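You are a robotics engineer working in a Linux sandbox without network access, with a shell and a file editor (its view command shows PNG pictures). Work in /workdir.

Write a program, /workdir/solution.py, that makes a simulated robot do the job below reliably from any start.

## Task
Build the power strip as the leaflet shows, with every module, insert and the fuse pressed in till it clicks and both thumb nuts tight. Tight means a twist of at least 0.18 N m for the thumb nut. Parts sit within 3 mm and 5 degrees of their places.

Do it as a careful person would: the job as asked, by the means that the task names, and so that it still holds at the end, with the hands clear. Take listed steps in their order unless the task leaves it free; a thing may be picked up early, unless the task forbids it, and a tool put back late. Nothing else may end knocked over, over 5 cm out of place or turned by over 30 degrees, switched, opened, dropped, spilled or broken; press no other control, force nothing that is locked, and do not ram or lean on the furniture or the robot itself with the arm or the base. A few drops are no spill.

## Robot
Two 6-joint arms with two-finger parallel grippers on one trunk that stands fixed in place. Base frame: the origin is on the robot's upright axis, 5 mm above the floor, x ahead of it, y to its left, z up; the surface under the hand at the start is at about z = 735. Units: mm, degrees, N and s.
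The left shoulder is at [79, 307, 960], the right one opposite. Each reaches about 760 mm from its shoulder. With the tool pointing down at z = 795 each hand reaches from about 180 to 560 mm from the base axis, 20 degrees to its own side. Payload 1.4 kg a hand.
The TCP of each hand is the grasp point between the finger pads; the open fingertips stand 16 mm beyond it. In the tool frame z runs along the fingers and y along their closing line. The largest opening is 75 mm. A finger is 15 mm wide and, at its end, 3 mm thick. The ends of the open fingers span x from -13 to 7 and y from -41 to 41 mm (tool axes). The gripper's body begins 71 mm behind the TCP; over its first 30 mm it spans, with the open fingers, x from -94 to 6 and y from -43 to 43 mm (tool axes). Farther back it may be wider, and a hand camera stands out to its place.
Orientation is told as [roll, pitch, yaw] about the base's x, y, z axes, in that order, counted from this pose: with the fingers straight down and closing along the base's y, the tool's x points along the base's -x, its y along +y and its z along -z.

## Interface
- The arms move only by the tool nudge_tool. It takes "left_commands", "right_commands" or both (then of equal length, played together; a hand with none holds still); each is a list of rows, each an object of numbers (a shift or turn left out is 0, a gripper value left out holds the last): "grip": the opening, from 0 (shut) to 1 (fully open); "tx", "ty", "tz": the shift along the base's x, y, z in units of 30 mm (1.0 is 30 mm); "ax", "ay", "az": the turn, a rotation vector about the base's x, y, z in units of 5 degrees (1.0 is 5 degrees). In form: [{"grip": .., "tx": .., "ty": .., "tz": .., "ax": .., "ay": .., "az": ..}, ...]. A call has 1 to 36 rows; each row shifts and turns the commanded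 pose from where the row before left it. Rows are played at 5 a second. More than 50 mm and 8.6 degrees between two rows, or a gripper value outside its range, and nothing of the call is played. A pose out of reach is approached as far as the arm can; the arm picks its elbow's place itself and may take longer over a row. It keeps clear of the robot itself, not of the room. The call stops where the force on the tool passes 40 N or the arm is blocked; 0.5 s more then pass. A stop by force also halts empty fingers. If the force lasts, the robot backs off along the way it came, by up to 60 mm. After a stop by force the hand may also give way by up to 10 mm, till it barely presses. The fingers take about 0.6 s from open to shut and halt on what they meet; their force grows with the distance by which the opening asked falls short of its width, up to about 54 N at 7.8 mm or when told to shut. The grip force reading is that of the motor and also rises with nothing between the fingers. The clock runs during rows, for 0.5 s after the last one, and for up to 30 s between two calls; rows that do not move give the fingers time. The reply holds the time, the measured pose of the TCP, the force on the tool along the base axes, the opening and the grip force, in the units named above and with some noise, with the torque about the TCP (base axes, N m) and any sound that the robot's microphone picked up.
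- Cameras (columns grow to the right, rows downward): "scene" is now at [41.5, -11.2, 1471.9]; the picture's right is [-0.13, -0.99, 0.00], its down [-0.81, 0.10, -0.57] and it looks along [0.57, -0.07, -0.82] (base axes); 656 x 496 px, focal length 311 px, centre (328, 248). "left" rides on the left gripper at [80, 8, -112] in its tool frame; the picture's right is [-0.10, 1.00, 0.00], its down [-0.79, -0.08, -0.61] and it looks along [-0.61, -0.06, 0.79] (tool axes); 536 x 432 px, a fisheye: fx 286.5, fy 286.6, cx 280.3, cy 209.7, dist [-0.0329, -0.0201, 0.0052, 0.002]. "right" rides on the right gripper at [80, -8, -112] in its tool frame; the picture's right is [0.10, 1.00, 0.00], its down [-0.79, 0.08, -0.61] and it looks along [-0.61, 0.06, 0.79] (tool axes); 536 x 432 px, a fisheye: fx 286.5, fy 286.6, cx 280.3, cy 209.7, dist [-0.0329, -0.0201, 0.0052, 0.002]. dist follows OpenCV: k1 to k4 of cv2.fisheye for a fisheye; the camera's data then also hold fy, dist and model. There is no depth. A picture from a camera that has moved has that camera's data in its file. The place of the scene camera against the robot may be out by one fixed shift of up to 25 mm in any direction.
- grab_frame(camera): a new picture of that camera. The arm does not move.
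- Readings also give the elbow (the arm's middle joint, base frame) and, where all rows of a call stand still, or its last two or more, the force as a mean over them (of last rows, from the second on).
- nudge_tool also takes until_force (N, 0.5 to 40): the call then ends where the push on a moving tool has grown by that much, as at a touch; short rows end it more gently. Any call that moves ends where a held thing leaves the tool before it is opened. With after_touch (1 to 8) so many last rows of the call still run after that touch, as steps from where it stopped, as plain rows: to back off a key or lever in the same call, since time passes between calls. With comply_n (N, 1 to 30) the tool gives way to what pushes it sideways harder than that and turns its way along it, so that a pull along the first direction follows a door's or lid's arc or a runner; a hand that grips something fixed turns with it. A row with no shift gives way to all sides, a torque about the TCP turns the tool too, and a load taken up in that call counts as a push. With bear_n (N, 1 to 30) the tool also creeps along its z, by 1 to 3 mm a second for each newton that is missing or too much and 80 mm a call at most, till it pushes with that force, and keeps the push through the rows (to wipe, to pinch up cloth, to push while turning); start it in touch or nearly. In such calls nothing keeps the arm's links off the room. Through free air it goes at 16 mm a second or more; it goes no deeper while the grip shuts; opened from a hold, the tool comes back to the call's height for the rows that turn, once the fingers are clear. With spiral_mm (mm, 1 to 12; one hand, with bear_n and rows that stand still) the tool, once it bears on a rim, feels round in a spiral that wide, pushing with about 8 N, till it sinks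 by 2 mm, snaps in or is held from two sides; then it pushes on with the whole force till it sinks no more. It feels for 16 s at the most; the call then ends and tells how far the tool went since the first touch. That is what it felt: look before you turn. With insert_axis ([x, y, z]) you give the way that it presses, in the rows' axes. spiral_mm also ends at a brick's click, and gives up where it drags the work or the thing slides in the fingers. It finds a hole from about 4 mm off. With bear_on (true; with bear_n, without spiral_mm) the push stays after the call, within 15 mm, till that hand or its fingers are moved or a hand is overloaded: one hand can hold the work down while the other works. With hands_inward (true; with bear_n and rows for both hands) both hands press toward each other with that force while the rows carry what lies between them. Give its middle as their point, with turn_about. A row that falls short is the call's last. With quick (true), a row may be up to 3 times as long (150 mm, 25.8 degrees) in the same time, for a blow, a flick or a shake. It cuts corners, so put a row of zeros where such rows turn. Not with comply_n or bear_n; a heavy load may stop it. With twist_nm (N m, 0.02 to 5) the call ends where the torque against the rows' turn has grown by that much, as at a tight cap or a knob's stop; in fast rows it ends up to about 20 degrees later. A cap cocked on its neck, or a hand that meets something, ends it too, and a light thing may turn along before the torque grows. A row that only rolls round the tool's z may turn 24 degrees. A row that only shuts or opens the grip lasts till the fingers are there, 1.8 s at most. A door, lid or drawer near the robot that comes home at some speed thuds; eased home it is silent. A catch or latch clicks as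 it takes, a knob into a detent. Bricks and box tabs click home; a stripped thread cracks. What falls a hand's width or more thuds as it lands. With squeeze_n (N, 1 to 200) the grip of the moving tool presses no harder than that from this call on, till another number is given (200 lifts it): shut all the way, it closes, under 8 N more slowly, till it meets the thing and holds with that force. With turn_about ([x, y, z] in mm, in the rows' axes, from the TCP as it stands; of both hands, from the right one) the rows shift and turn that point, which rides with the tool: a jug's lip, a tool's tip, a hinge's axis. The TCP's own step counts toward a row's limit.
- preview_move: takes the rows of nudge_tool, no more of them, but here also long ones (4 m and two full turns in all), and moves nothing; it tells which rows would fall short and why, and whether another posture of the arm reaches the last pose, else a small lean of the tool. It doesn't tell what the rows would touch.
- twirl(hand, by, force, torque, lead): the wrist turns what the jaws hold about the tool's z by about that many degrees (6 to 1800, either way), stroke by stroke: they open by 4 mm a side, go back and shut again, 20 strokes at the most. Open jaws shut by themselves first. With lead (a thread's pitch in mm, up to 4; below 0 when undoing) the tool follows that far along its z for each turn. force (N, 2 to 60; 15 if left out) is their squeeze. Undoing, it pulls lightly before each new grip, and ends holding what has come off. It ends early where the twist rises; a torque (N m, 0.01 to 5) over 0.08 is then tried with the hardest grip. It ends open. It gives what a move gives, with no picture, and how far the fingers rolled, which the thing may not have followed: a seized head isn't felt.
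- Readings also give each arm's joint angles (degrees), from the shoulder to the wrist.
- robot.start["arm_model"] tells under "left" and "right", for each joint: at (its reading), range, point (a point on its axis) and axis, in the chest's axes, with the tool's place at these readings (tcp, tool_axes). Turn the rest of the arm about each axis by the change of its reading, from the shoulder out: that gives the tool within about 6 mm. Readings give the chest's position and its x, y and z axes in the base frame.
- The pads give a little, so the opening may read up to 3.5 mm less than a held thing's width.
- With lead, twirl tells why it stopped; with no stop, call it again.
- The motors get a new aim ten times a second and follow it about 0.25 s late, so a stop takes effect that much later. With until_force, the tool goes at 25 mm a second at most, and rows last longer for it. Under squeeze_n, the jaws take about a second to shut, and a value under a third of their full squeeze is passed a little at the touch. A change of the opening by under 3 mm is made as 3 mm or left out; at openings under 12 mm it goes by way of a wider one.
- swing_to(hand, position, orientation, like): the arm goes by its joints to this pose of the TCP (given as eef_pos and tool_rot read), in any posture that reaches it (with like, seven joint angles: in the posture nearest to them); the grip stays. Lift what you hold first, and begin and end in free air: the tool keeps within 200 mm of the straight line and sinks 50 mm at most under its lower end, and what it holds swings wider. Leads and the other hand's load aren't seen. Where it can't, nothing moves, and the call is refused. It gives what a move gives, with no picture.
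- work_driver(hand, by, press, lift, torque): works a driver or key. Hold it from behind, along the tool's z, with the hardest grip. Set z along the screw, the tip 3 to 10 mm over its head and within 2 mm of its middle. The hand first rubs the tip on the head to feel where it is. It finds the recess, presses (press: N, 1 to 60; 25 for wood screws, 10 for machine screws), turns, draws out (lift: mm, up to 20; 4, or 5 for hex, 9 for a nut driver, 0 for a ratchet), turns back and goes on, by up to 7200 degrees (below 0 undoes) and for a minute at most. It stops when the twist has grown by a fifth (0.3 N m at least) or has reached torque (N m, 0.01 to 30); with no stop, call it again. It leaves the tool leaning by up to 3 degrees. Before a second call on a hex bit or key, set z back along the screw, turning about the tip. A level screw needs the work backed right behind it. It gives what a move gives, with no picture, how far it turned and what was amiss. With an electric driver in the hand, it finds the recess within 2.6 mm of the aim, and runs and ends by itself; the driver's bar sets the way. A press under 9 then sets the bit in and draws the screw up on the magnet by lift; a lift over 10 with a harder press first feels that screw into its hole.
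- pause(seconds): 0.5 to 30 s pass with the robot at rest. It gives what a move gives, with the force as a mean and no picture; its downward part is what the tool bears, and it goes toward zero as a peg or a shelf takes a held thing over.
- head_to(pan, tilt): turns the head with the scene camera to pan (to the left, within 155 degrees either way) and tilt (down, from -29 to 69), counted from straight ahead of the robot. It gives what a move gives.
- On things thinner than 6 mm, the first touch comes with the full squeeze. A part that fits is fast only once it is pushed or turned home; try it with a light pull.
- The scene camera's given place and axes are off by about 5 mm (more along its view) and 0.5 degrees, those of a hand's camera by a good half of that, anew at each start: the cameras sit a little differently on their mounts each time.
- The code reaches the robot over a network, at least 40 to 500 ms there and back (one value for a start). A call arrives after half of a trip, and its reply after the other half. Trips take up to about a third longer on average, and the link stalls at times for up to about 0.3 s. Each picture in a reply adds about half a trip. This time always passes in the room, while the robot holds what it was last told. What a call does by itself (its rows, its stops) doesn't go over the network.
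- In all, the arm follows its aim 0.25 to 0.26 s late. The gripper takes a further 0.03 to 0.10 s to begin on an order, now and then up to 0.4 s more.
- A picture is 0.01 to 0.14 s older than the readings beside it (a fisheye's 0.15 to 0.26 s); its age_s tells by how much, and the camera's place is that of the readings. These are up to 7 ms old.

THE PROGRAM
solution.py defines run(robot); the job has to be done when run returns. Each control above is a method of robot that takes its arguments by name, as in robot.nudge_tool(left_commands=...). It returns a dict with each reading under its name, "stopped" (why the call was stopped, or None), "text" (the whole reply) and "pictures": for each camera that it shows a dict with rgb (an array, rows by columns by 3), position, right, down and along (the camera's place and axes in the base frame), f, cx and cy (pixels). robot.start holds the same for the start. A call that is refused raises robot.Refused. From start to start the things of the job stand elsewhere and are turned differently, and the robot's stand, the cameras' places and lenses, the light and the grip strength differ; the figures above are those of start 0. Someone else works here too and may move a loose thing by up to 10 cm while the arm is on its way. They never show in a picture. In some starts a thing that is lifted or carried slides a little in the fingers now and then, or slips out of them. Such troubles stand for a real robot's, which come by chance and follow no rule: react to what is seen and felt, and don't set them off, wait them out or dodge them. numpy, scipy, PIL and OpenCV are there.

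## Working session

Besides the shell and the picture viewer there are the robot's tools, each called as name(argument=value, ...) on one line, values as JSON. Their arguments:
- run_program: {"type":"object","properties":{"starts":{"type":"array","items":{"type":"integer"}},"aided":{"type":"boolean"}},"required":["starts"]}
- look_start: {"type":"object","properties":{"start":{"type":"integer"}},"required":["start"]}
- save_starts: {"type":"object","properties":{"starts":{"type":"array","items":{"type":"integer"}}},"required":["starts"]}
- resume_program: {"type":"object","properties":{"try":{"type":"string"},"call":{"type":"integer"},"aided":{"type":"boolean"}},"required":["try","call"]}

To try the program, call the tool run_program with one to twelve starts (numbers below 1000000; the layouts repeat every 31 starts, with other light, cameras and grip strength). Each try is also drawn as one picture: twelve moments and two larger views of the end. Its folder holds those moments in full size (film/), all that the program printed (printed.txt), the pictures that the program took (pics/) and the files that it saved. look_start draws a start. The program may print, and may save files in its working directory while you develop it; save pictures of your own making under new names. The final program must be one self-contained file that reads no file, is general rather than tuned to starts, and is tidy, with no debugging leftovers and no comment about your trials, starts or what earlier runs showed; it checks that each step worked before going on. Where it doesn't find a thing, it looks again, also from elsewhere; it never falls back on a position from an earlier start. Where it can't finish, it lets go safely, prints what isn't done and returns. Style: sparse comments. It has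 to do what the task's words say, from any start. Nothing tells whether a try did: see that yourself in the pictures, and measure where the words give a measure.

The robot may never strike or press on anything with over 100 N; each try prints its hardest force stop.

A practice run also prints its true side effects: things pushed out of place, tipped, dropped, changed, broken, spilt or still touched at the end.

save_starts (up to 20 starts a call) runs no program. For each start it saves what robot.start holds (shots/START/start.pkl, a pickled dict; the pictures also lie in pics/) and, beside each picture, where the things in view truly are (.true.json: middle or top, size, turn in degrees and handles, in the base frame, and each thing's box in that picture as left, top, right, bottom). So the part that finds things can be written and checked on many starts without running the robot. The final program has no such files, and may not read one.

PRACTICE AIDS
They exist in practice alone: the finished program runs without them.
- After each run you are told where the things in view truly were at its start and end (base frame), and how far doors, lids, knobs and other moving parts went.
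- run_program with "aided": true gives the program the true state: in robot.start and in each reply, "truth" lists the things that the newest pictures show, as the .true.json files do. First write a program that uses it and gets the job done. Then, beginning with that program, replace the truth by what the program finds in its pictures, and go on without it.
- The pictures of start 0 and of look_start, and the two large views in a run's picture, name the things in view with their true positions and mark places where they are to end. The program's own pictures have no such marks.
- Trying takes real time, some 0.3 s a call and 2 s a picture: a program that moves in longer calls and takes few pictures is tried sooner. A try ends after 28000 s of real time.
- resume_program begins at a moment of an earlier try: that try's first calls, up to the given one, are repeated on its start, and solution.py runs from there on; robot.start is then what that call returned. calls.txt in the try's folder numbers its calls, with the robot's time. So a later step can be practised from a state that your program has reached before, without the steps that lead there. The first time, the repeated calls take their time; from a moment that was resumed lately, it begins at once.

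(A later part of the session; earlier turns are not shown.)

```bash
cd /workdir && cat src/k_job.py
```

```text
# ---------------------------------------------------------------- handling

ROUGH, FINE = np.array([1.2, 1.2, 1.3, 2, 2, 2]), np.array([0.5, 0.5, 1.5, 1, 1, 0.8])
GRIPPED = np.array([0.7, 0.3, 0.7, 0.6, 1.2, 0.6])  # how far a part may be off between the fingers


class Handling(Scout):
    """Takes parts up, puts them down and regrasps them."""

    def planner(self, *without):
        return Planner(self.belief, self.arms, self.relief(*without))

    def look(self, arm, *parts):
        """Takes a picture and learns from the channel and these parts; gives the fit of each."""
        view = self.picture(arm)
        return [self.belief.anchor(view, self.channel)] + [self.belief.verify(view, part) for part in parts]

    def face_channel(self, arm, *parts):
        if not self.look(arm, *parts)[0].good:
            raise Trouble("the channel isn't where it should be")

    def rise(self, arm, height=HOVER, **options):
        self.glide(arm, raised(self.tool(arm), height), rest=4, **options)

    def approach(self, part, arm, hold, gap):
        """Hovers over a tool pose that is given in a loose part's frame; gives that pose after a fresh look."""
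        planned = self.belief.pose(part) @ hold
        self.banned.append((arm, planned))
        self.travel(arm, raised(planned, HOVER), gap=gap, rest=4)
        self.confirm(self.picture(arm), part)
        tool = self.belief.pose(part) @ hold
        if np.abs(offset(planned, tool)).max() > 12:
            self.banned.pop()
            raise Trouble(f"the {part.kind} lies otherwise than planned")
        return tool

    def take(self, part, move):
        arm, belief = move.arm, self.belief
        tool = self.approach(part, arm, move.grasp, move.width + SPARE)
        back = unit(UP - tool[2, 1] * tool[:3, 1])
        self.glide(arm, shift(20 * back) @ tool)
        self.settle(arm, tool, ROUGH, shift(0, 0, 12), 3, back)
        arm.play(gap=0, rest=4)
        if abs(arm.gap + 0.65 - move.width - 1.5 * part.fallen) > 2 + move.skew / 2 + 1.5 * part.fallen:
            if arm.gap < 4:
                self.lose(part)
            raise Trouble(f"the fingers missed the {part.kind}")
        tool, ideal = self.tool(arm), inv(move.grasp)
        error = offset(np.eye(4), inv(tool) @ belief.pose(part) @ move.grasp) * [1, 0, 1, 0, 1, 0]
        belief.put(part, arm, tool @ moved(np.eye(4), error) @ ideal, GRIPPED * (1 + move.skew / 3))
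        if not self.lift(part, HOVER + 15):
            raise Trouble(f"the {part.kind} is stuck in the channel")

    def lift(self, part, height):
        """Raises a held part and gives whether it has come free. If the channel comes up with it, it is left there."""
        arm, tool = part.carrier, self.tool(part.carrier)
        if (np.abs(inv(self.belief.pose(self.channel)) @ self.belief.pose(part))[:2, 3] < [190, 10]).all():
            self.rise(arm, 25)
            if arm.force[2] < -5.5 or arm.force[2] < -3 and not self.look(arm)[0].good:
                self.glide(arm, tool)
                self.let_go(part, 7, self.channel)
                return False
        self.glide(arm, raised(tool, height), rest=4)
        return True

    def carry(self, part, pose, tolerances, back=UP):
        arm, tool = part.carrier, pose @ inv(part.local)
        self.glide(arm, shift(20 * back) @ tool)
        self.settle(arm, tool, tolerances, part.local, 2, back)

    def let_go(self, part, spare, onto=None):
        arm = part.carrier
        arm.relax()
        self.belief.put(part, onto, self.belief.pose(part), [1, 1, 1.5, 1.5, 1.5, 2])
        arm.play(gap=arm.gap + spare, rest=3)
        self.rise(arm)

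    def put_down(self, part, pose):
        arm = part.carrier
        self.travel(arm, raised(pose, HOVER) @ inv(part.local), rest=4)
        self.look(arm, part)
        self.carry(part, raised(pose, 5), ROUGH * [3, 3, 2, 1, 1, 1])
        if self.belief.pose(part)[2, 3] > pose[2, 3] + 11:
            self.ground[norm(GRID[..., :2] - pose[:2, 3], axis=-1) < 25] = Relief.CLUTTER
            raise Trouble(f"something is in the way of the {part.kind}")
        self.glide(arm, raised(pose, -2) @ inv(part.local), 2)
        self.let_go(part, SPARE)
        self.belief.put(part, None, shift(*self.belief.pose(part)[:2, 3] - pose[:2, 3], 0) @ pose, LYING)
        part.unsure = part.fallen
        self.confirm(self.picture(arm), part)

    def fetch(self, kind, goals, force):
        """Gets a part of this kind into a hand, held so that it can go to a goal; gives the part and that goal."""
        for _ in range(8):
            while len(self.known(kind)) < KIT[kind]:
                self.seek(kind, [])
            loose = [part for part in self.known(kind) if not part.carrier]
            loose = [part for part in loose if norm((self.belief.pose(part) - goals[0][0])[:2, 3]) < 70] or loose
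            for part in loose:
                self.inspect(part)
            plans = [(self.planner(part).first_move(part, goals, force, self.banned), part) for part in loose]
            move, part = min(plans, key=lambda plan: plan[0].cost)
            doubtful = self.clutter(self.belief.pose(part)[:3, 3], extent(kind).max() / 2 + 28)
            if move.cost < np.inf:
                self.take(part, move)
                if move.final:
                    return part, move.target
                self.put_down(part, move.target)
            elif doubtful.any():    # that may well be the part itself or its shadow
                self.ground[doubtful] = Relief.VOID
            else:
                self.draw_near(part)
        raise Trouble(f"the {kind} can't be turned the right way")

    def easiest(self, planner, tools, width, force, extra):
        """The cost, arm and tool pose of the best of some tool poses."""
        costs = np.array([planner.effort(arm, tools, width, force) for arm in self.arms]) + extra
        for arm, tool in self.banned:
            costs[self.arms.index(arm)] += 2 * alike(tools, tool)
        return costs.min(), self.arms[costs.min(1).argmin()], tools[costs.min(0).argmin()]

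    def fingertips(self, planner, point, force):
        """The best way to set shut fingertips on a point."""
        leans = [turn(1, tilt) @ DOWN @ turn(2, roll) for tilt in range(0, 76, 8) for roll in (0, 90, 180, 270)]
        tools = (shift(point) @ YAWS[:, None] @ leans).reshape(-1, 4, 4)
        lowest = np.clip(-40 * tools[:, 2, :2], [-6, -2.5], [7, 2.5])
        tools = tools @ shift(-np.c_[lowest, np.full(len(tools), 16)])
        return self.easiest(planner, tools, -SPARE, force, 4 * (1 + tools[:, 2, 2]))

    def draw_channel(self):
        """Pulls the channel nearer by a stud if its bays lie at the edge of reach; gives whether it has."""
        belief, channel = self.belief, self.channel
        riders = [part for part in belief.parts if part.carrier is channel]
        stud, pull = self.planner(channel, *riders).best_pull(belief.pose(channel))
        holds = (shift(stud, 0, 34) @ YAWS[:, None] @ turn(1, range(-64, 65, 8)) @ DOWN @ shift(0, 0, -9)).reshape(-1, 4, 4)
        cost, arm, tool = self.easiest(self.planner(), belief.pose(channel) @ holds, 16, 0, 0)
        if not pull or cost == np.inf:
            return False
        hold = inv(belief.pose(channel)) @ tool
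        self.banned.append((arm, tool))
        self.travel(arm, raised(tool, HOVER), gap=32, rest=4)
        self.face_channel(arm)
        start = belief.pose(channel)
        self.glide(arm, raised(start @ hold, 20))
        self.settle(arm, start @ hold, 2 * ROUGH, shift(0, 0, 12), 2)
        arm.play(gap=0, rest=4)
        if not 3 < arm.gap < 8:
            raise Trouble("the fingers missed the stud")
        tool, way = self.tool(arm), unit((swung(start, stud, pull) - start)[:3, 3])
        for lead in range(10, pull + 50, 10):
            self.bear(arm, [shift(lead * way) @ tool], 12 * UP, way)
            come = (self.tool(arm) - tool)[:3, 3] @ way
            if come > pull - 5:
                break
        belief.put(channel, None, swung(start, stud, come), 2 * LYING)
        arm.relax()
        arm.play(gap=32, rest=3)
        self.rise(arm)
        self.face_channel(arm)
        return True

    def draw_near(self, part):
        """Slides a part that can't be grasped into easier reach, with shut fingertips over its far edge or on its top."""
        belief, relief = self.belief, self.relief(part)
        middle, steps = middle_of(part.kind, belief.scale, belief.pose(part)), np.arange(0, 81, 10)[:, None]

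        def worth(way):
            cells, end = relief.cell(middle + steps[2:] * way * 1.3), middle + steps[-1] * way
            height = relief.maps[cells][-1, 0] - belief.table
            astray = Relief.VOID <= height < 0 or height > 60   # near the table's edge or behind a board
            return min(relief.room[cells].min(), 40) - np.hypot(end[0] - 400, abs(end[1]) - 220) / 2 - 50 * astray

        way = max(YAWS[:, :3, 0], key=worth)
        corners = apply(belief.pose(part), belief.body(part).corners()) - middle
        top, rear, planner = middle + corners[:, 2].max() * UP, (corners @ way).min() * way, self.planner(part)
        hooking = self.fingertips(planner, top + rear - 8 * way - 7 * UP, 0)
        dragging = self.fingertips(planner, top + 0.6 * rear * (part.kind not in MODULES) + 4 * UP, 0)    # small parts roll
        (cost, arm, tool), force = (hooking, 0) if hooking[0] < dragging[0] + 5 else (dragging, 4)
        if cost == np.inf:
            raise Trouble(f"no hand can reach the {part.kind}")
        tool = self.approach(part, arm, inv(belief.pose(part)) @ tool, PEEP)
        self.glide(arm, raised(tool, 16), gap=0)
        self.settle(arm, tool, 2 * ROUGH, shift(0, 0, 16), 2)
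        self.lose(part)
        self.traces[part.kind] += 60 * way
        for tools in ([tool], shift(steps * way) @ tool):
            self.bear(arm, tools, 16 * UP, -force * UP)
        arm.relax()
        self.rise(arm)

    def recover(self):
        """Gets the hands empty and clear after a trouble."""
        for arm in set(self.arms) - self.parked:
            part = self.load(arm)
            if part and arm.gap < 4:
                self.lose(part)
            arm.relax()
            arm.play(gap=0 if self.load(arm) or arm.gap < 4 else arm.gap + 6, rest=3, squeeze_n=200)
            if self.load(arm):
                self.lift(part, HOVER)
            else:
                self.rise(arm)
        if self.channel in self.belief.parts:
            self.check_channel()
        for part in filter(None, map(self.load, self.arms)):
            planner, arm = self.planner(part), part.carrier
            stages, costs = planner.stages(part.kind, rests(part.kind, self.belief.scale))
            costs = np.minimum(costs, 20) + np.minimum(planner.effort(arm, stages @ inv(part.local), arm.gap), 60)
            costs += (3 if part.kind == "fuse" else 12) * (1 - stages[:, 2, 2]) ** 2
            self.put_down(part, stages[costs.argmin()])


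# ---------------------------------------------------------------- the job

SEATED = np.array([0.5, 0.4, 1.2, 0.4, 0.4, 0.4])   # how far a part may be off in its seat
WIGGLE = np.array([(0, 0, 0), (1, 0, 1), (-1, 0, -1), (0, 1, 0), (0, -1, 0), (0, 0, 0)])     # along x and y, about z
NUT_TWIST = 0.3     # N m, well over what counts as tight, as the reading is rough


@dataclass(eq=False)
class Seat:
    """A part's place on the channel. The other heights count from there."""
    kind: str
    x: float
    z: float
    rim: float          # where the part first meets a rim
    inside: float       # where it has surely entered
    drops: tuple        # where the fingers may leave it
    push: float         # the force with which it is put in
    slant: float = 0.0  # it comes in at this slant along the channel, to keep off its neighbour
    part: Part = None
    done: bool = False
    twists: tuple = ()  # what the twist read while a nut ran freely
    turns: float = 0.0
    snug: bool = False


def leaflet_steps():
    return ([Seat(kind, (bay - 2.5) * BAY, FLOOR, WALL_TOP - FLOOR, 7.3, (0,), 10, 0.27 * (bay > 0))
             for bay, kind in enumerate(MODULES)]
            + [Seat("end block", side * STUD_X, FLOOR, STUD_TOP - FLOOR, 7, (0, 24), 3) for side in (-1, 1)]
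            + [Seat("fuse", -2.5 * BAY, FLOOR + 16, 20, 12, (9,), 7)]
            + [Seat(kind, 2.5 * BAY + side * POCKET_X, FLOOR + 20, 16, 8, (6,), 5)
               for kind, side in (("blue insert", -1), ("yellow insert", 1))]
            + [Seat("cover", 0, 20.5, 22.6, 8, (0,), 5)]
            + [Seat("nut", side * STUD_X, 41.2, 14.4, 9.5, (6,), 4) for side in (-1, 1)])


class Assembly(Handling):
    """Carries out the leaflet's steps."""

    def __init__(self, robot):
        super().__init__(robot)
        self.seats = leaflet_steps()

    def build(self):
        self.survey()
        for seat in self.seats:
            self.persist(self.install, seat)
        self.persist(self.tighten, self.seats[-2])   # drawing down the second nut can ease the first

    def withdraw(self):
        """Ends with both hands empty and out of the way."""
        for attempt in range(3):
            with contextlib.suppress(Trouble):
                if attempt or not all(seat.done for seat in self.seats):
                    self.recover()
                for arm in self.arms:
                    self.park(arm)
                return

    def persist(self, step, seat, attempts=12):
        self.banned, seat.done = [], False
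        self.listen()
        for arm in self.arms:
            arm.berth = BERTH
        for left in reversed(range(attempts)):
            try:
                if left < attempts - 1:
                    self.recover()
                step(seat)
                seat.done = True
                return
            except Trouble as trouble:
                print(f"{seat.kind}: {trouble}")
                if not left:
                    raise

    def install(self, seat):
        if not self.occupant(seat):
            if seat.kind in set(MODULES) - self.fallen and self.draw_channel():    # a fallen one may lie on the channel
                self.draw_channel()
            self.insert(seat)
        seat.part = self.occupant(seat)
        if not seat.turns:
            self.admit(seat)
        if seat.kind == "nut":
            self.tighten(seat)
        elif (seat.kind in MODULES or self.hosts(seat)) and not self.clicked():
            self.poke(seat)

    def occupant(self, seat):
        """The part that has been left on the channel for a seat, if any."""
        taken = [other.part for other in self.seats if other is not seat]
        return next((part for part in self.known(seat.kind) if part.carrier is self.channel and part not in taken), None)

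    def hosts(self, seat):
        """The seats of the module that a fuse or an insert goes into: one or none."""
        return [other for other in self.seats[:6] if other.z < seat.z and abs(other.x - seat.x) < BAY / 3]

    def home(self, seat, like=None):
        """The pose of a part that is home in its seat, turned the way that is most like another pose."""
        base, place = self.channel, np.array([seat.x, 0, seat.z])
        for host in self.hosts(seat):
            base, place = host.part, place - [host.x, 0, host.z]
        poses = self.belief.pose(base) @ shift(place * self.belief.scale) @ twins(seat.kind)
        return poses[0 if like is None else (poses[:, :3, 0] @ like[:3, 0]).argmax()]

    def height(self, part, goal):
        return self.belief.pose(part)[2, 3] - goal[2, 3]

    def sideways(self, seat):
        return self.belief.pose(self.channel)[:3, 0] * seat.slant

    def over(self, seat, goal, height):
        """The pose of a part that is so high on its way in."""
        return shift(self.sideways(seat) * max(height - seat.rim, 0)) @ raised(goal, height)

    def lower(self, seat, part, goal, depth):
        """Goes down, from the rim on in short steps, till the held part is stopped or is less than so high."""
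        heights = np.arange(seat.rim * self.belief.scale + 17, depth - 11, -4)
        aims = self.run_up(part.carrier, [self.over(seat, goal, height) @ inv(part.local) for height in heights])
        for leg, height in zip(np.split(aims, range(10, len(aims), 2)), heights[6::2]):
            part.carrier.play(leg)
            if not depth < self.height(part, goal) < height + 4:
                break

    def press(self, part, goal, force, wiggle=WIGGLE[:1]):
        tools = raised(goal, self.height(part, goal)) @ turn(2, 3 * wiggle[:, 2]) @ inv(part.local)
        self.bear(part.carrier, tools, part.local[:3, 3], force * (0.45 * wiggle[:, :2] @ goal[:3, :2].T - UP))

    def press_home(self, part, goal, forces):
        """Presses harder and harder till there is a click; gives whether there was one."""
        with contextlib.suppress(Trouble):
            for force in forces:
                if self.clicked() or norm(part.carrier.force) > forces[-1]:
                    break
                self.press(part, goal, force)
            part.carrier.relax()
        return self.clicked()

    def aim_at(self, seat, arm, *parts):
        """Looks at a seat from where the hand is, and at these parts."""
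        self.face_channel(arm, *(host.part for host in self.hosts(seat)), *parts)

    def insert(self, seat):
        """Fetches a part and leaves it in its seat; a module is pressed home while it is held."""
        scale, module = self.belief.scale, seat in self.seats[:6]
        goals = [(raised(self.home(seat), drop * scale), 8 * rank) for rank, drop in enumerate(seat.drops)]
        part, target = self.fetch(seat.kind, goals, MOST_FORCE if module else seat.push)
        arm, rim, drop = part.carrier, seat.rim * scale, target[2, 3] - self.home(seat)[2, 3]
        self.travel(arm, self.over(seat, self.home(seat, target), rim + 50) @ inv(part.local), rest=4)
        self.aim_at(seat, arm, part)
        self.listen()
        for effort in range(4):
            self.carry(part, self.over(seat, self.home(seat, target), rim + 22), FINE, UP + self.sideways(seat))
            self.aim_at(seat, arm, part)
            goal = self.home(seat, target)
            if self.enter(seat, part, goal, max(seat.inside * scale * (1 + effort / 15), drop * 1.125), effort):
                if module:
                    self.press_home(part, goal, np.arange(13, MOST_FORCE + 1, 3))
                elif self.height(part, goal) > drop + 4:
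                    self.press(part, goal, 3)
                if not module or self.clicked() or self.height(part, goal) < 2.5 + 2 * effort:
                    return self.let_go(part, 7, self.channel)
                if not self.lift(part, rim + 15):
                    return
        raise Trouble(f"the {seat.kind} doesn't find its way in")

    def enter(self, seat, part, goal, inside, effort):
        """Pecks round the goal, with more effort wider and harder, till the held part sinks to the height that counts as inside.

        The spots spread most along the line of sight, as that is where the camera errs."""
        arm, belief = part.carrier, self.belief
        sight = turn(2, bearing((goal - self.tool(arm) @ belief.mounts[arm])[:3, 3]))[:3, :3] * [1.6, 0.75, 0]
        wiggle = WIGGLE if seat.kind in ("end block", "cover", "nut") else WIGGLE[:1]
        for peck in range(6 + 3 * effort):
            spot = shift(sight @ turn(2, 137.5 * peck + 90 * effort)[:3, 0] * (0.4 + 0.1 * effort) * np.sqrt(peck)) @ goal
            self.lower(seat, part, spot, inside)
            height, before = self.height(part, goal), np.inf
            self.correct(arm, shift(offset(belief.pose(part), self.over(seat, spot, height))[:3]) @ self.tool(arm))
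            while inside < height < before - 2.5 and not self.clicked():
                self.press(part, spot, seat.push * (1 + effort / 5), wiggle)
                height, before = self.height(part, goal), height
            if height <= inside and norm((belief.pose(part) - goal)[:2, 3]) < 6 or self.clicked():
                return True
            arm.relax()
            self.glide(arm, self.over(seat, goal, max(height, seat.rim) + 10) @ inv(part.local))
        return False

    def gauge(self, seat, view):
        """How high a part stands over its seat, as far as a view shows it there."""
        belief, part = self.belief, seat.part
        belief.anchor(view, self.channel)
        goal, others = self.home(seat, belief.pose(part)), belief.bodies(part)
        heights = np.arange(0, seat.inside + 11, 2.5)
        fits = [refine(view, belief.body(part).at(raised(goal, height)), stiffness(SEATED), others, (3, 2)) for height in heights]
        belief.put(part, self.channel, raised(goal, heights[np.argmax([fit.merit for fit in fits])]), SEATED)
        return self.height(part, goal) if belief.measure(view, part, 0.55).good else np.inf

    def admit(self, seat):
        """Makes sure that a part has clicked or is seen far enough in its seat; if not, it counts as loose again."""
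        belief, part, proud = self.belief, seat.part, 3 if seat.kind in ("end block", "cover") else seat.rim - 3.5
        height, tried = 0 if self.clicked() else np.inf, []
        for arm in set(self.arms) - self.parked if height else ():
            height, tried = self.gauge(seat, self.picture(arm)), [self.tool(arm)]
        while height > proud and len(tried) < 3:
            top = apply(self.home(seat), [extent(seat.kind) * [0.4, 0, 1]])
            height = self.gauge(seat, self.peer(top, 200, tried, directions=YAWS[:, :3, :3] @ unit([1, 0, -1.3])))
        if height > proud:
            self.unseat(seat)
            raise Trouble(f"the {seat.kind} doesn't sit in its place")
        belief.put(part, self.channel, raised(self.home(seat, belief.pose(part)), height * (height > 3)), SEATED)

    def unseat(self, seat):
        self.belief.put(seat.part, None, self.belief.pose(seat.part), [2, 2, 3, 3, 3, 3])
        seat.part = None

    def poke(self, seat):
        """Presses a part home with shut fingertips. A module that doesn't click even so has to come out again."""
        top = apply(self.home(seat), extent(seat.kind)[2] * self.belief.scale * UP)
        cost, arm, tool = self.fingertips(self.planner(seat.part), top, MOST_FORCE)
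        if cost == np.inf:
            raise Trouble(f"no hand can press the {seat.kind}")
        self.banned.append((arm, tool))
        tips = Part(seat.kind, inv(tool) @ self.home(seat), arm)
        self.travel(arm, raised(tool, HOVER), gap=PEEP, rest=4)
        self.aim_at(seat, arm)
        arm.play(gap=0, rest=2)
        self.lower(seat, tips, self.home(seat), -5)
        if not self.press_home(tips, self.home(seat), np.arange(7, MOST_FORCE + 4, 3)):
            if seat.kind in MODULES:
                self.unseat(seat)
            raise Trouble(f"the {seat.kind} doesn't click")
        self.admit(seat)
        self.rise(arm)

    def stroke(self, seat):
        """The arm and the tool poses, from a nut's seat, of the best clockwise stroke that a hand can give it."""
        planner, width = self.planner(seat.part), extent("nut")[0] * self.belief.scale
        best = 0, None, ()
        for arm, tilt in itertools.product(self.arms, range(-56, 37, 8)):
            arc = shift(11 * UP) @ turn(2, np.arange(540, 0, -7.5)) @ turn(1, tilt) @ DOWN @ shift(0, 0, BITE - 16)
            worth = 1 / (3 + planner.effort(arm, self.home(seat) @ arc, width - 6))
            runs, count = ndimage.label(worth > 0.55 * worth.max())
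            for run in range(1, count + 1):
                span = np.flatnonzero(runs == run)
                ends = span[(np.abs(arc[span, 0, 1]) < 0.85) | (seat.x < 0)]    # where open fingers are clear of the inserts
                span = np.arange(ends[0], ends[-1] + 1) if len(ends) > 4 else span[:5]
                best = max(best, (worth[span].sum(), arm, arc[span]), key=lambda way: way[0])
        if len(best[2]) < 4:
            raise Trouble("no hand can turn the nut")
        return best[1:]

    def tighten(self, seat):
        """Runs a nut down with a grip so light that it slips at the end, then twists it tight with a hard one."""
        belief, (arm, arc) = self.belief, self.stroke(seat)
        opening, turns = extent("nut")[0] * belief.scale + 11, (len(arc) - 1) * 7.5 / 360
        self.travel(arm, raised(self.home(seat) @ arc[0], HOVER), gap=opening, rest=4)
        self.aim_at(seat, arm)
        self.glide(arm, raised(self.home(seat) @ arc[0], 20))
        for count in range(int(12 / turns)):
            tools = self.home(seat) @ arc
            self.settle(arm, tools[0], ROUGH * 1.5, shift(0, 0, 12), 2)
            if norm(((self.tool(arm) - tools[0]) @ shift(0, 0, 12))[:3, 3]) > 7:
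                raise Trouble("the fingers don't get round the nut")
            path, back = (np.array([belief.joints(arm, raised(tool, height)) for tool in tools]) for height in (0, 16))
            tight = self.wring(seat, arm, path) if seat.snug or seat.turns > 9 else self.spin(seat, arm, path)
            seat.turns += turns
            arm.relax()
            arm.play(gap=opening, rest=1, squeeze_n=200)
            belief.put(seat.part, self.channel, raised(self.home(seat), max(0, 6 - seat.turns)), SEATED)
            if tight:
                return self.rise(arm)
            back = back[norm(path - arm.q, axis=1).argmin()::-1]
            arm.follow(np.r_[[arm.q], back[:1], back], rest=1)
            if count % 3 == 2:
                self.aim_at(seat, arm)
        seat.turns, seat.twists, seat.snug = 0, (), False
        raise Trouble("the nut doesn't get tight")

    def spin(self, seat, arm, path):
        """Gives a nut a whole stroke with a light grip, and notes if it resists or slips. It isn't tight after that."""
        arm.play(gap=0, rest=1, squeeze_n=22)
        seat.snug = bool(seat.twists)
        with contextlib.suppress(Trouble):
            arm.follow(path + strain(arm.side, path, 12 * UP, -3 * UP) * (seat.turns < 1.2))
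            seat.snug = len(seat.twists) > 2 and arm.twist > np.median(seat.twists) + 0.1
            seat.twists += (arm.twist,) * (len(seat.twists) < 7)
        return False

    def wring(self, seat, arm, path):
        """Turns a nut on in small steps with a hard grip; gives whether it has got tight."""
        arm.play(gap=0, rest=3)
        twists, lead = [np.median(seat.twists or 0.08)], drag(arm.side, path[0]) * np.sign(path[1] - path[0])
        for aim in np.linspace(path[:-1], path[1:], 3, axis=1)[:, 1:].reshape(-1, 6):
            arm.play([aim + lead], rest=1)
            twists.append(arm.twist)
            seat.snug = np.mean(twists[-2:]) > twists[0] + NUT_TWIST
            if seat.snug:
                break
        return seat.snug


def run(robot):
    job = Assembly(robot)
    try:
        job.build()
    except Exception as trouble:    # whatever it is, the hands still have to let go
        print(f"Giving up: {trouble}")
    job.withdraw()
    undone = [seat.kind for seat in job.seats if not seat.done]
    print("Not done: " + ", ".join(undone) if undone else "The power strip is built.")
```

```bash
cd /workdir && cat src/h_plan.py src/i_rig.py
```

```text
# ---------------------------------------------------------------- planning of grasps and regrasps

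HOVER = 45.0        # height from which a hand looks and comes straight down
SPARE = 16.0        # by how much the open fingers are wider than what they take
PEEP = 30.0         # the least opening through which a hand's camera looks
BITE = 4.5          # how far the fingertips reach past the point that they hold
MOST_FORCE = 28.0
GRIP_HEIGHT = {"end block": 22, "blue insert": 21, "yellow insert": 21, "fuse": 26.5, "nut": 9.5, "cover": 10}


def grasps(kind, scale):
    """Tool poses in the part's frame, with the width between the fingers and a cost for holding it badly."""
    size, height = extent(kind) * scale, GRIP_HEIGHT.get(kind, 28.3) * scale
    pads, tips = [(0, 16 - BITE, 0), (3.5, 12.5, 0.6), (-2.5, 12.5, 0.6)], [(5, 14, 1.5), (-4, 14, 1.5)]
    if size[1] > 30:
        pads, tips = pads[:1], [(0, 22, 1.5), (7, 24, 3), (-6, 24, 3)]
    ways = [(shift(0, 0, height), size[1], 0, pads), (shift(0, 0, size[2] / 2) @ turn(0, 90), size[2], 2, pads + tips)]
    if kind == "cover":
        ways = [(shift(x, 0, height), size[1], 0, [*pads, (0, 15, 1)]) for x in np.linspace(-1, 1, 5) * (STUD_X * scale - 76)]
    elif kind not in ROUND:
        ways.append((shift(0, 0, height) @ turn(2, 90), size[0], 0.5, pads))
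        ways += [(shift(0, 0, height - 4) @ turn(2, 90 * i), size[1 - i], 0.5, tips) for i in (0, 1)]
    found = [(frame @ turn(2, flip) @ turn(1, tilt) @ DOWN @ shift(-x, 0, -z), width, cost + extra)
             for frame, width, cost, spots in ways for x, z, extra in spots for flip in (0, 180) for tilt in range(-180, 180, 6)]
    holds, widths, costs = (np.array(column) for column in zip(*found))
    blind = (kind == "cover") & (holds[:, 0, 3] * holds[:, 1, 1] > -55)     # the camera has neither end near it
    return holds, widths, costs + 6 * blind


def hand_points():
    """Points on the hand's skin for shut fingers; for each, which way it moves as they open."""
    points = []
    for z in (16, 13, 9, 5, 0, -5, -11, -18, -26, -34, -42, -50, -63):
        back, thick = np.interp(z, (-50, -33, 16), (-94, -54, -6)), np.interp(z, (-50, -9, 16), (30, 7, 2.5))
        for side in (-1, 1):
            points += [(x, side * (thick + SPARE / 2), z, side) for x in np.linspace(back, 7, 3 + int((7 - back) / 25))]
            points += [(x, side * y, z, side) for x in (back, 7) for y in (0, thick / 2 + SPARE / 4)]
    points += [(x, y, -63, 0) for x in (-94, -60, -26, 7) for y in (-40, -13, 13, 40)]
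    points += [(x, y, z, 0) for x, z in ((86, -106), (99, -120), (86, -134), (45, -118)) for y in (-20, 20)]
    points += [(-44 + r * np.cos(a), r * np.sin(a), z, 0) for r, z in ((45, -90), (32, -125), (50, -166), (45, -210))
               for a in np.arange(8) * np.pi / 4]
    return np.array(points)


HAND = hand_points()


def skin(tools, widths):
    points = HAND[:, :3] @ tools[:, :3, :3].transpose(0, 2, 1) + tools[:, None, :3, 3]
    return points + (np.reshape(widths, (-1, 1)) / 2 * HAND[:, 3])[..., None] * tools[:, None, :3, 1]


def off_trunk(points):
    """How far a set of points keeps off the beam and the arms' bases."""
    x, y, z = np.moveaxis(points, -1, 0)
    beam, base = norm(np.maximum([x - 150, np.abs(y) - 408], 0), axis=0), np.hypot(x - 60, np.abs(y) - 300) - 63
    return np.minimum(np.maximum(beam, z - 895), np.maximum(base, z - 1050)).min(-1)


class Relief:
    """The heights of all that stands on the table, swollen by several margins."""
    CORNER, CELLS, CELL, MARGINS = np.array([-100, -900]), (550, 900), 2.0, (1, 4, 8, 14)
    BARE, VOID, CLUTTER = -99, -20, 48

    def __init__(self, table, ground, lumps):
        """The ground holds heights on the grid. Each lump is a set of points whose hull reaches down to the table."""
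        warp = np.c_[np.eye(2) * CELL, (GRID[0, 0, :2] - self.CORNER)[::-1]] / self.CELL
        ground = cv2.warpAffine(ground, warp, self.CELLS[::-1], flags=cv2.INTER_NEAREST, borderValue=self.VOID)
        self.table, heights = table, np.zeros(self.CELLS, np.float32)
        beam = np.array([(x, y, 890) for x in (-100, 146) for y in (-405, 405)])
        bases = [shoulder(side) + 60 * turn(2, np.arange(0, 360, 30))[:, :3, 0] + 90 * UP for side in (-1, 1)]
        for lump in sorted([beam, *bases, *lumps], key=lambda points: points[:, 2].max()):
            hull = cv2.convexHull(((lump[:, :2] - self.CORNER) / self.CELL * 16)[:, ::-1].astype(np.int32))
            cv2.fillConvexPoly(heights, hull, float(lump[:, 2].max()), shift=4)
        heights = np.maximum(heights, ground + np.float32(table))
        discs = [cv2.getStructuringElement(cv2.MORPH_ELLIPSE, (int(m / self.CELL) * 2 + 1,) * 2) for m in self.MARGINS]
        self.maps = np.stack([cv2.dilate(heights, disc) + m for disc, m in zip(discs, self.MARGINS)], -1)
        self.room = cv2.distanceTransform((heights < table + self.BARE + 1).astype(np.uint8), cv2.DIST_L2, 5) * self.CELL

    def cell(self, points):
        index = np.clip(np.round((points[..., :2] - self.CORNER) / self.CELL).astype(int), 0, np.array(self.CELLS) - 1)
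        return index[..., 0], index[..., 1]

    def clearance(self, tools, points):
        """How high a set of points that rides with the tool stays over everything, at each tool pose."""
        points = points @ tools[:, :3, :3].transpose(0, 2, 1) + tools[:, None, :3, 3]
        return (points[..., 2] - np.maximum(self.maps[self.cell(points)][..., -1], self.table + 30)).min(1)

    def crowding(self, tools, widths):
        """A cost for how near the hand comes to things at each tool pose; infinite where it would touch."""
        points = skin(tools, widths)
        broken, tip = (points[..., 2:] < self.maps[self.cell(points)]).sum(-1), HAND[:, 2] > -30
        over = points[..., 2] - self.table
        cost = np.array([0, 0.05, 0.3, 1.2, np.inf])[broken[:, tip].max(1)]
        cost += np.array([0, 0.7, 3, np.inf, np.inf])[broken[:, ~tip].max(1)]
        return cost + pinch(over[:, tip].min(1), 1.2, 3) / 3 + pinch(over[:, ~tip].min(1), 5, 15)


def alike(tools, tool):
    """Which of some tool poses are turned much as another."""
    return np.einsum("...ab,ab->...", tools[..., :3, :3], tool[:3, :3]) > 2.97


def pinch(room, least, ample):
    """A cost that grows as some room shrinks from ample to the least that will do."""
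    return np.where(room < least, np.inf, 3 * np.clip((ample - room) / (ample - least), 0, 1) ** 2)


def swung(channel, stud, pull):
    """The channel's pose when the stud at this x has been pulled so far towards the robot, about the other stud."""
    spin = np.degrees(pull / 2 / stud) * -np.sign(channel[0, 1])
    return channel @ shift(-stud, 0, 0) @ turn(2, spin) @ shift(stud, 0, 0)


@dataclass
class Move:
    arm: Arm
    grasp: np.ndarray    # the tool's pose in the part's frame
    width: float
    skew: float
    target: np.ndarray   # where the part goes
    final: bool
    cost: float


class Planner:
    def __init__(self, belief, arms, relief):
        self.belief, self.arms, self.relief = belief, arms, relief

    def effort(self, arm, tools, widths, force=0.0):
        """A cost for working at each tool pose, coming from above and pressing down; infinite where it can't be."""
        q, above = (inverse(arm.side, raised(tools, height)) for height in (0, HOVER))
        lean = np.degrees(np.arccos(np.clip(-tools[:, 2, 2], -1, 1)))
        cost = (lean / 45) ** 2 + (q[:, 4] / 70) ** 2 + (q[:, 5] / 200) ** 2 + pinch(q[:, 2], 0, 70)
        cost += pinch(room_of(q), 1, 12) / 2 + pinch(room_of(above), -1, 4) / 3
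        widths = np.broadcast_to(widths, len(cost))
        for i in np.array_split(np.flatnonzero(cost < np.inf), 1 + len(cost) // 2000):
            cost[i] += self.relief.crowding(tools[i], widths[i])
            i = i[cost[i] < np.inf]
            read = self.belief.readings(arm, q[i], rounds=2)
            cost[i] += pinch(room_of(read), 2.5, 12) / 2 + pinch(room_of(read + above[i] - q[i]), -2, 4) / 3
            cost[i] += pinch(off_trunk(skin(frames(arm.side, read)[-1], np.maximum(widths[i], PEEP - SPARE))) - arm.berth, 0, 12)
            if force:   # fitting a part wants a steep view and an arm that isn't stretched
                cost[i] += pinch(room_of(read + strain(arm.side, q[i], 12 * UP, -force * UP)), -1, 4)
                cost[i] += pinch(-tools[i, 2, :3] @ unit([-0.56, 0, 1]), -0.1, 0.95) * 1.5 + pinch(read[:, 2], 24, 55)
                cost[i] *= 1.4
        return cost

    def chart(self, poses, holds, widths, force=0.0):
        """The effort for each pose of a part, each arm and each grasp."""
        costs = np.full((len(poses), len(self.arms), len(holds)), np.inf, np.float32)
        ups = np.array(poses)[:, 2, :3]
        slopes = np.abs(ups @ holds[:, :3, 1].T)
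        i, j = np.nonzero((slopes < 0.6) & (ups @ holds[:, :3, 2].T < -0.42))
        for k, arm in enumerate(self.arms):
            costs[i, k, j] = self.effort(arm, np.array(poses)[i] @ holds[j], widths[j], force)
        return costs + 3 * pinch(-slopes, -0.6, -0.1)[:, None].astype(np.float32)

    def first_move(self, part, goals, force, banned):
        """The first of the moves that best take a part to a goal, by way of free spots if need be.

        Each goal is a pose with a cost."""
        kind, scale, pose = part.kind, self.belief.scale, self.belief.pose(part)
        holds, widths, flaws = grasps(kind, scale)
        targets = np.concatenate([goal @ twins(kind) for goal, _ in goals])
        to_go, finals = np.repeat([cost for _, cost in goals], len(twins(kind))), len(targets)
        places, toll = self.chart(targets, holds, widths, force), flaws + 5
        if places.min() == np.inf:
            raise Trouble(f"no hand can bring the {kind} to its place")

        def best(skew=0):
            """With a skew the fingers close askew. That, like any hold on a leaning part, only does for moving it as it lies."""
            rough = bool(skew) or part.fallen and not self.belief.flat(part)
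            askew = moved(pose, np.r_[0, 0, 0, skew * UP], middle_of(kind, scale, pose))
            spins = inv(pose) @ askew @ twins(kind)[:None if kind in ROUND else 1]
            picks = self.chart(pose @ spins, holds, widths + abs(skew) / 3)
            for arm, tool in banned:
                picks[:, self.arms.index(arm)] += 8 * alike(pose @ spins[:, None] @ holds, tool)
            barred = (np.arange(len(targets)) < finals) | (targets[:, 2, 2] - pose[2, 2] > 0.5)
            onward = places + np.where(barred & rough, np.inf, to_go)[:, None, None]
            total = picks + toll + onward.min(0) + abs(skew) / 2
            spin, arm, hold = np.unravel_index(total.argmin(), total.shape)
            target = onward[:, arm, hold].argmin()
            return Move(self.arms[arm], spins[spin] @ holds[hold], widths[hold] + abs(skew) / 3, abs(skew),
                        targets[target] @ inv(spins[spin]), target < finals, total.min())

        moves = [best()]
        if moves[0].cost > 11:
            lean = angle(pose[2, :3], UP)
            ways = [rest for rest in rests(kind, scale)
                    if lean > 135 or min(angle(rest[2, :3], up) for up in (UP, pose[2, :3])) < 45]
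            stages, risk = self.stages(kind, ways)
            staged = self.chart(stages, holds, widths)
            targets, places, to_go = np.r_[targets, stages], np.r_[places, staged], np.r_[to_go, np.full(len(stages), np.inf)]
            for _ in range(4):
                left = (staged + toll + (places + to_go[:, None, None]).min(0)).min((1, 2)).reshape(-1, len(YAWS))
                free = (kind in ROUND) & (np.abs(stages[::len(YAWS), 2, 2:3]) > 0.9)
                to_go[finals:] = np.where(free, left.min(1, keepdims=True), left).ravel() + risk
            moves = [best(skew) for skew in (0, -12, 12, -24, 24)[:1 if kind == "cover" else None]]
        return min(moves, key=lambda move: move.cost)

    def best_pull(self, channel):
        """Which stud to pull towards the robot, and how far, so that the bays come into easy reach where there is room."""
        scale, pulls = self.belief.scale, np.r_[0, 20:91:10]
        holds, widths, flaws = grasps("charger", scale)
        bays = shift(np.outer(np.linspace(-STUD_X, STUD_X, 8), [scale, 0, 0]) + FLOOR * UP)
        sides = np.array([(x * scale, y * scale, 0) for x in range(-184, 185, 4) for y in (-38, 38)])
        options = []
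        for stud in (-STUD_X * scale, STUD_X * scale):
            poses = [swung(channel, stud, pull) for pull in pulls]
            efforts = [self.chart(pose @ bays, holds[flaws == 0], widths[flaws == 0], MOST_FORCE).min((1, 2)) for pose in poses]
            room = np.array([self.relief.room[self.relief.cell(apply(pose, sides))] for pose in poses])
            crowding = np.minimum(pinch(np.minimum.accumulate(room), 5, 28), 15)
            costs = np.clip(efforts, 1.5, 50).sum(1) + 2 * (crowding - crowding[0]).max(1) + pulls / 50 + 4 * (pulls > 0)
            options.append((costs.min(), stud, pulls[costs.argmin()]))
        return min(options)[1:]

    def stages(self, kind, ways):
        """Poses in which a part can be left at some well spread free spots, and a cost for each."""
        places = np.array(list(itertools.product(range(200, 640, 10), range(-450, 450, 10))), float)
        merit = 3 * np.minimum(self.relief.room[self.relief.cell(places)], 60) - 0.1 * norm(places - [380, 0], axis=1)
        spots, apart = [], np.full(len(places), 150.0)
        for _ in range(12):
            spots.append(places[(merit + apart).argmax()])
            apart = np.minimum(apart, norm(places - spots[-1], axis=1))
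        stages = np.concatenate([shift(*spot, self.belief.table) @ YAWS @ rest for rest in ways for spot in spots])
        length, width, height = extent(kind) * self.belief.scale
        spine = np.array([(x, 0, height / 2, 1) for x in np.linspace(-1, 1, 9) * (length - width) / 2])
        room = self.relief.room[self.relief.cell(spine @ stages.transpose(0, 2, 1))].min(1) - np.hypot(width, height) / 2
        return stages, pinch(room, 6, 45) + (kind == "fuse") * stages[:, 2, 2] * 4


# ---------------------------------------------------------------- moving and looking

RUN_UP = np.array([0.3, 0.5, 0.6, 0.7, 0.45, 0.45])    # degrees that each joint has to slide to arrive exactly
SIGHT = unit([-0.3, 0, 1])  # where a hand's camera sees best, in the tool frame


class Rig:
    """Moves the hands and what they hold to true poses, and keeps the belief up to date."""

    def __init__(self, robot):
        self.robot, self.arms = robot, [Arm(robot, name) for name in ("left", "right")]
        self.belief, self.channel = Belief(robot.start, self.arms), Part("channel")
        self.ground, self.parked = np.full(GRID.shape[:2], Relief.CLUTTER, np.float32), set()
        self.traces = {}        # where a missing part of each kind was last had or glimpsed
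        self.fallen = set()     # the kinds of which a part has slipped from the fingers
        self.banned = []        # the grasps already tried in this step

    def tool(self, arm):
        return self.belief.tool(arm)[0]

    def listen(self):
        for arm in self.arms:
            arm.clicked = False

    def clicked(self):
        return any(arm.clicked for arm in self.arms)

    def load(self, arm):
        return next((part for part in self.belief.parts if part.carrier is arm), None)

    def boards(self, leaflet):
        """Lumps for the leaflet's board, the wall behind it and other boards that may stand in line with it beyond the kit."""
        along = apply(inv(leaflet), [body.pose[:3, 3] for body in self.belief.bodies()])[:, 0]
        spans = [(-215, 215, 5), (-1500, min(*along, -520) - 130, 120), (max(*along, 520) + 130, 1500, 120)]
        wall = apply(leaflet @ turn(0, -LEAFLET_LEAN), [(x, y, 900) for x in (-1500, 1500) for y in (205, 900)])
        return [wall] + [apply(leaflet, [(x, y + up, z) for x in ends for up, z in ((0, front), (40, -40))])
                         for *ends, front in spans for y in range(0, 320, 15)]

    def relief(self, *without):
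        lumps = []
        for part in self.belief.parts:
            body = self.belief.body(part)
            if part.kind == "leaflet":
                lumps += self.boards(body.pose)
            elif part not in without and part.carrier not in self.arms:
                lumps += [apply(body.pose, solid.corners * body.scale) for solid in body.solids]
        return Relief(self.belief.table, self.ground, lumps)

    def bulk(self, arm, gap=OPEN):
        """Points on a hand and its load, in the tool frame."""
        points, load = HAND[:, :3] + np.outer(HAND[:, 3], [0, gap / 2, 0]), self.load(arm)
        if load:
            lattice = [np.linspace(lo, hi, 2 + int((hi - lo) / 25)) for lo, hi in zip(*self.belief.body(load).bounds())]
            points = np.r_[points, apply(load.local, list(itertools.product(*lattice)))]
        return points

    def park(self, arm):
        if arm not in self.parked:
            self.cross(arm, inverse(arm.side, shift(250, 480 * arm.side, 980) @ turn(2, 40 * arm.side) @ DOWN))
            arm.reset_aim()
            self.parked.add(arm)

    def travel(self, arm, tool, **options):
        self.park(self.arms[arm is self.arms[0]])
        self.parked.discard(arm)
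        arm.bias = 0
        if options.get("gap", OPEN) < arm.gap - 3:    # the robot keeps clear of itself by the opening that it has
            arm.play(gap=options["gap"], rest=1)
        self.cross(arm, self.belief.joints(arm, tool), **options)

    def cross(self, arm, goal, **options):
        """Takes the joints to a goal in three legs that clear everything: up or back, across, and down. Loads go low."""
        relief, bulk = self.relief(), self.bulk(arm, max(arm.gap, options.get("gap", 0)))
        ceiling = relief.table + 130 if self.load(arm) else np.inf

        def stations(q):
            pose = frames(arm.side, q)[-1]
            back = unit((shoulder(arm.side) - pose[:3, 3]) * [1, 1, 0])
            steps = np.r_[np.outer([0, 30, 60, 100, 150], UP), np.outer([50, 100, 160, 230], back) + 30 * UP]
            lifts = [q + lift * np.array([0, -1, fold, 0, 0, 0]) for lift in (8, 16, 26, 40) for fold in (0, 0.6)]
            return np.clip([*inverse(arm.side, shift(steps) @ pose), *lifts], LOWEST, HIGHEST)

        def rows(a, b):
            return np.abs((b - a) / [5, 5, 5, 7, 7, 7]).max()

        def danger(a, b, wanted):
            path = np.linspace(a, b, 2 + int(2 * rows(a, b)))
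            tools = frames(arm.side, path + self.belief.error(arm, path)[0])[-1]
            lack = np.clip(wanted - relief.clearance(tools, bulk), 0, wanted + 25) / 10
            return (2 * lack ** 3 + np.maximum(tools[:, 2, 3] - ceiling, 0) / 50).mean() * rows(a, b)

        start, goal = arm.q, np.clip(goal, LOWEST, HIGHEST)
        ups, downs = ([(rows(end, q) + danger(end, q, 0), q) for q in stations(end)] for end in (start, goal))
        best = np.inf, None
        for cost, a, b in sorted(((up + down + rows(a, b), a, b) for up, a in ups for down, b in downs), key=lambda way: way[0]):
            if cost < best[0]:
                best = min(best, (cost + danger(a, b, 20), (start, a, b, goal)), key=lambda way: way[0])
        legs = [np.linspace(a, b, 1 + int(rows(a, b) + 0.99))[:-1] for a, b in zip(best[1], best[1][1:])]
        arm.follow(np.concatenate([[start], np.concatenate(legs)[1:], [goal]]), **options)

    def glide(self, arm, tool, stride=8, **options):
        """Goes straight to a true tool pose."""
        here = self.tool(arm)
        arm.follow(np.array([self.belief.joints(arm, pose) for pose in (here, *line(here, tool, stride))]), **options)

    def run_up(self, arm, tools):
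        """Aims that lead along true tool poses, after three that set all the joints sliding, which makes them exact."""
        first, next_ = (self.belief.joints(arm, tool) for tool in tools[:5:4])
        run, lag = np.copysign([RUN_UP, drag(arm.side, first)], next_ - first)
        path = np.array([self.belief.joints(arm, tool, lag) for tool in tools]) + arm.bias
        return np.r_[path[0] + [-run - lag, -run - lag, lag - run], path + lag]

    def correct(self, arm, tool):
        """Learns to aim better from how the tool has missed a pose; not by much, as something may be in its way."""
        miss = self.belief.joints(arm, tool) - self.belief.joints(arm, self.tool(arm))
        bias = arm.bias + miss * (0.35 if np.any(arm.bias) else 0.7)
        arm.bias = bias / max(1, norm(jacobian(arm.side, arm.q, 12 * UP)[:3] @ bias) / 5)

    def settle(self, arm, tool, tolerances, frame, tries, back=UP):
        """Comes down onto a pose, again till a frame on the tool is within these tolerances."""
        for _ in range(tries):
            if (np.abs(offset(self.tool(arm) @ frame, tool @ frame)) < tolerances).all():
                break
            arm.play(self.run_up(arm, shift(np.outer(range(16, -1, -4), back)) @ tool))
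            self.correct(arm, tool)

    def bear(self, arm, tools, point, forces):
        """Aims at one true tool pose after the other while it pushes at a point of the tool."""
        aims = [arm.aim]
        for tool, force in zip(tools, np.broadcast_to(forces, (len(tools), 3))):
            ahead = strain(arm.side, inverse(arm.side, tool), point, force)
            ahead += np.clip(3 * ahead, *np.outer([-1, 1], drag(arm.side, arm.q)))
            aim = self.belief.joints(arm, tool, ahead) + ahead
            aims += list(np.linspace(aims[-1], aim, 3 + int(np.abs((aim - aims[-1]) / [1.5, 1.5, 1.5, 9, 9, 1.5]).max()))[1:])
        arm.play(aims[1:])

    def picture(self, arm=None):
        camera = arm.name if arm else "scene"
        view = View(self.robot.grab_frame(camera=camera)["pictures"][camera], arm)
        if arm:
            self.belief.age(arm)
        return view

    def viewpoint(self, arm, points, distance, tried=(), directions=(-UP,)):
        """A tool pose that views some points along one of these directions, unlike those already tried; and its cost."""
        tools = np.array([turn(2, yaw) @ turn(1, tilt) @ turn(0, roll) @ DOWN for yaw in range(-180, 180, 15)
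                          for tilt in range(-60, 41, 10) for roll in (-20, 0, 20)])
        middle = np.mean(points, axis=0)
        tools = shift(middle) @ tools @ shift(-self.belief.mounts[arm][:3, 3] - distance * SIGHT)
        q, rays = inverse(arm.side, tools), (points - middle) @ tools[:, :3, :3] + distance * SIGHT
        hidden = (np.abs(rays[..., :2] / rays[..., 2:] + [0.28, 0]) > [0.3, 0.75]).any(-1).mean(1)
        cost = 8 * (1 - (tools[:, :3, :3] @ SIGHT @ np.transpose(directions)).max(1)) + 3 * hidden
        cost += 6 * (off_trunk(np.linspace(middle, middle - distance * tools[:, :3, :3] @ SIGHT, 15, axis=1)) < 15)
        cost += (np.abs(q - arm.q).max(1) + np.abs(q[:, 4:]).sum(1)) / 300
        cost += pinch(np.minimum(room_of(q), room_of(self.belief.readings(arm, q))), 1, 6)
        cost += pinch(q[:, 2], 0, 90) + pinch(self.relief().clearance(tools, self.bulk(arm)), 5, 30)
        for other in tried:
            cost += 2 * np.exp(np.einsum("iab,ab->i", tools[:, :3, :3], other[:3, :3]) - 3) ** 3
        return tools[cost.argmin()], cost.min()
```

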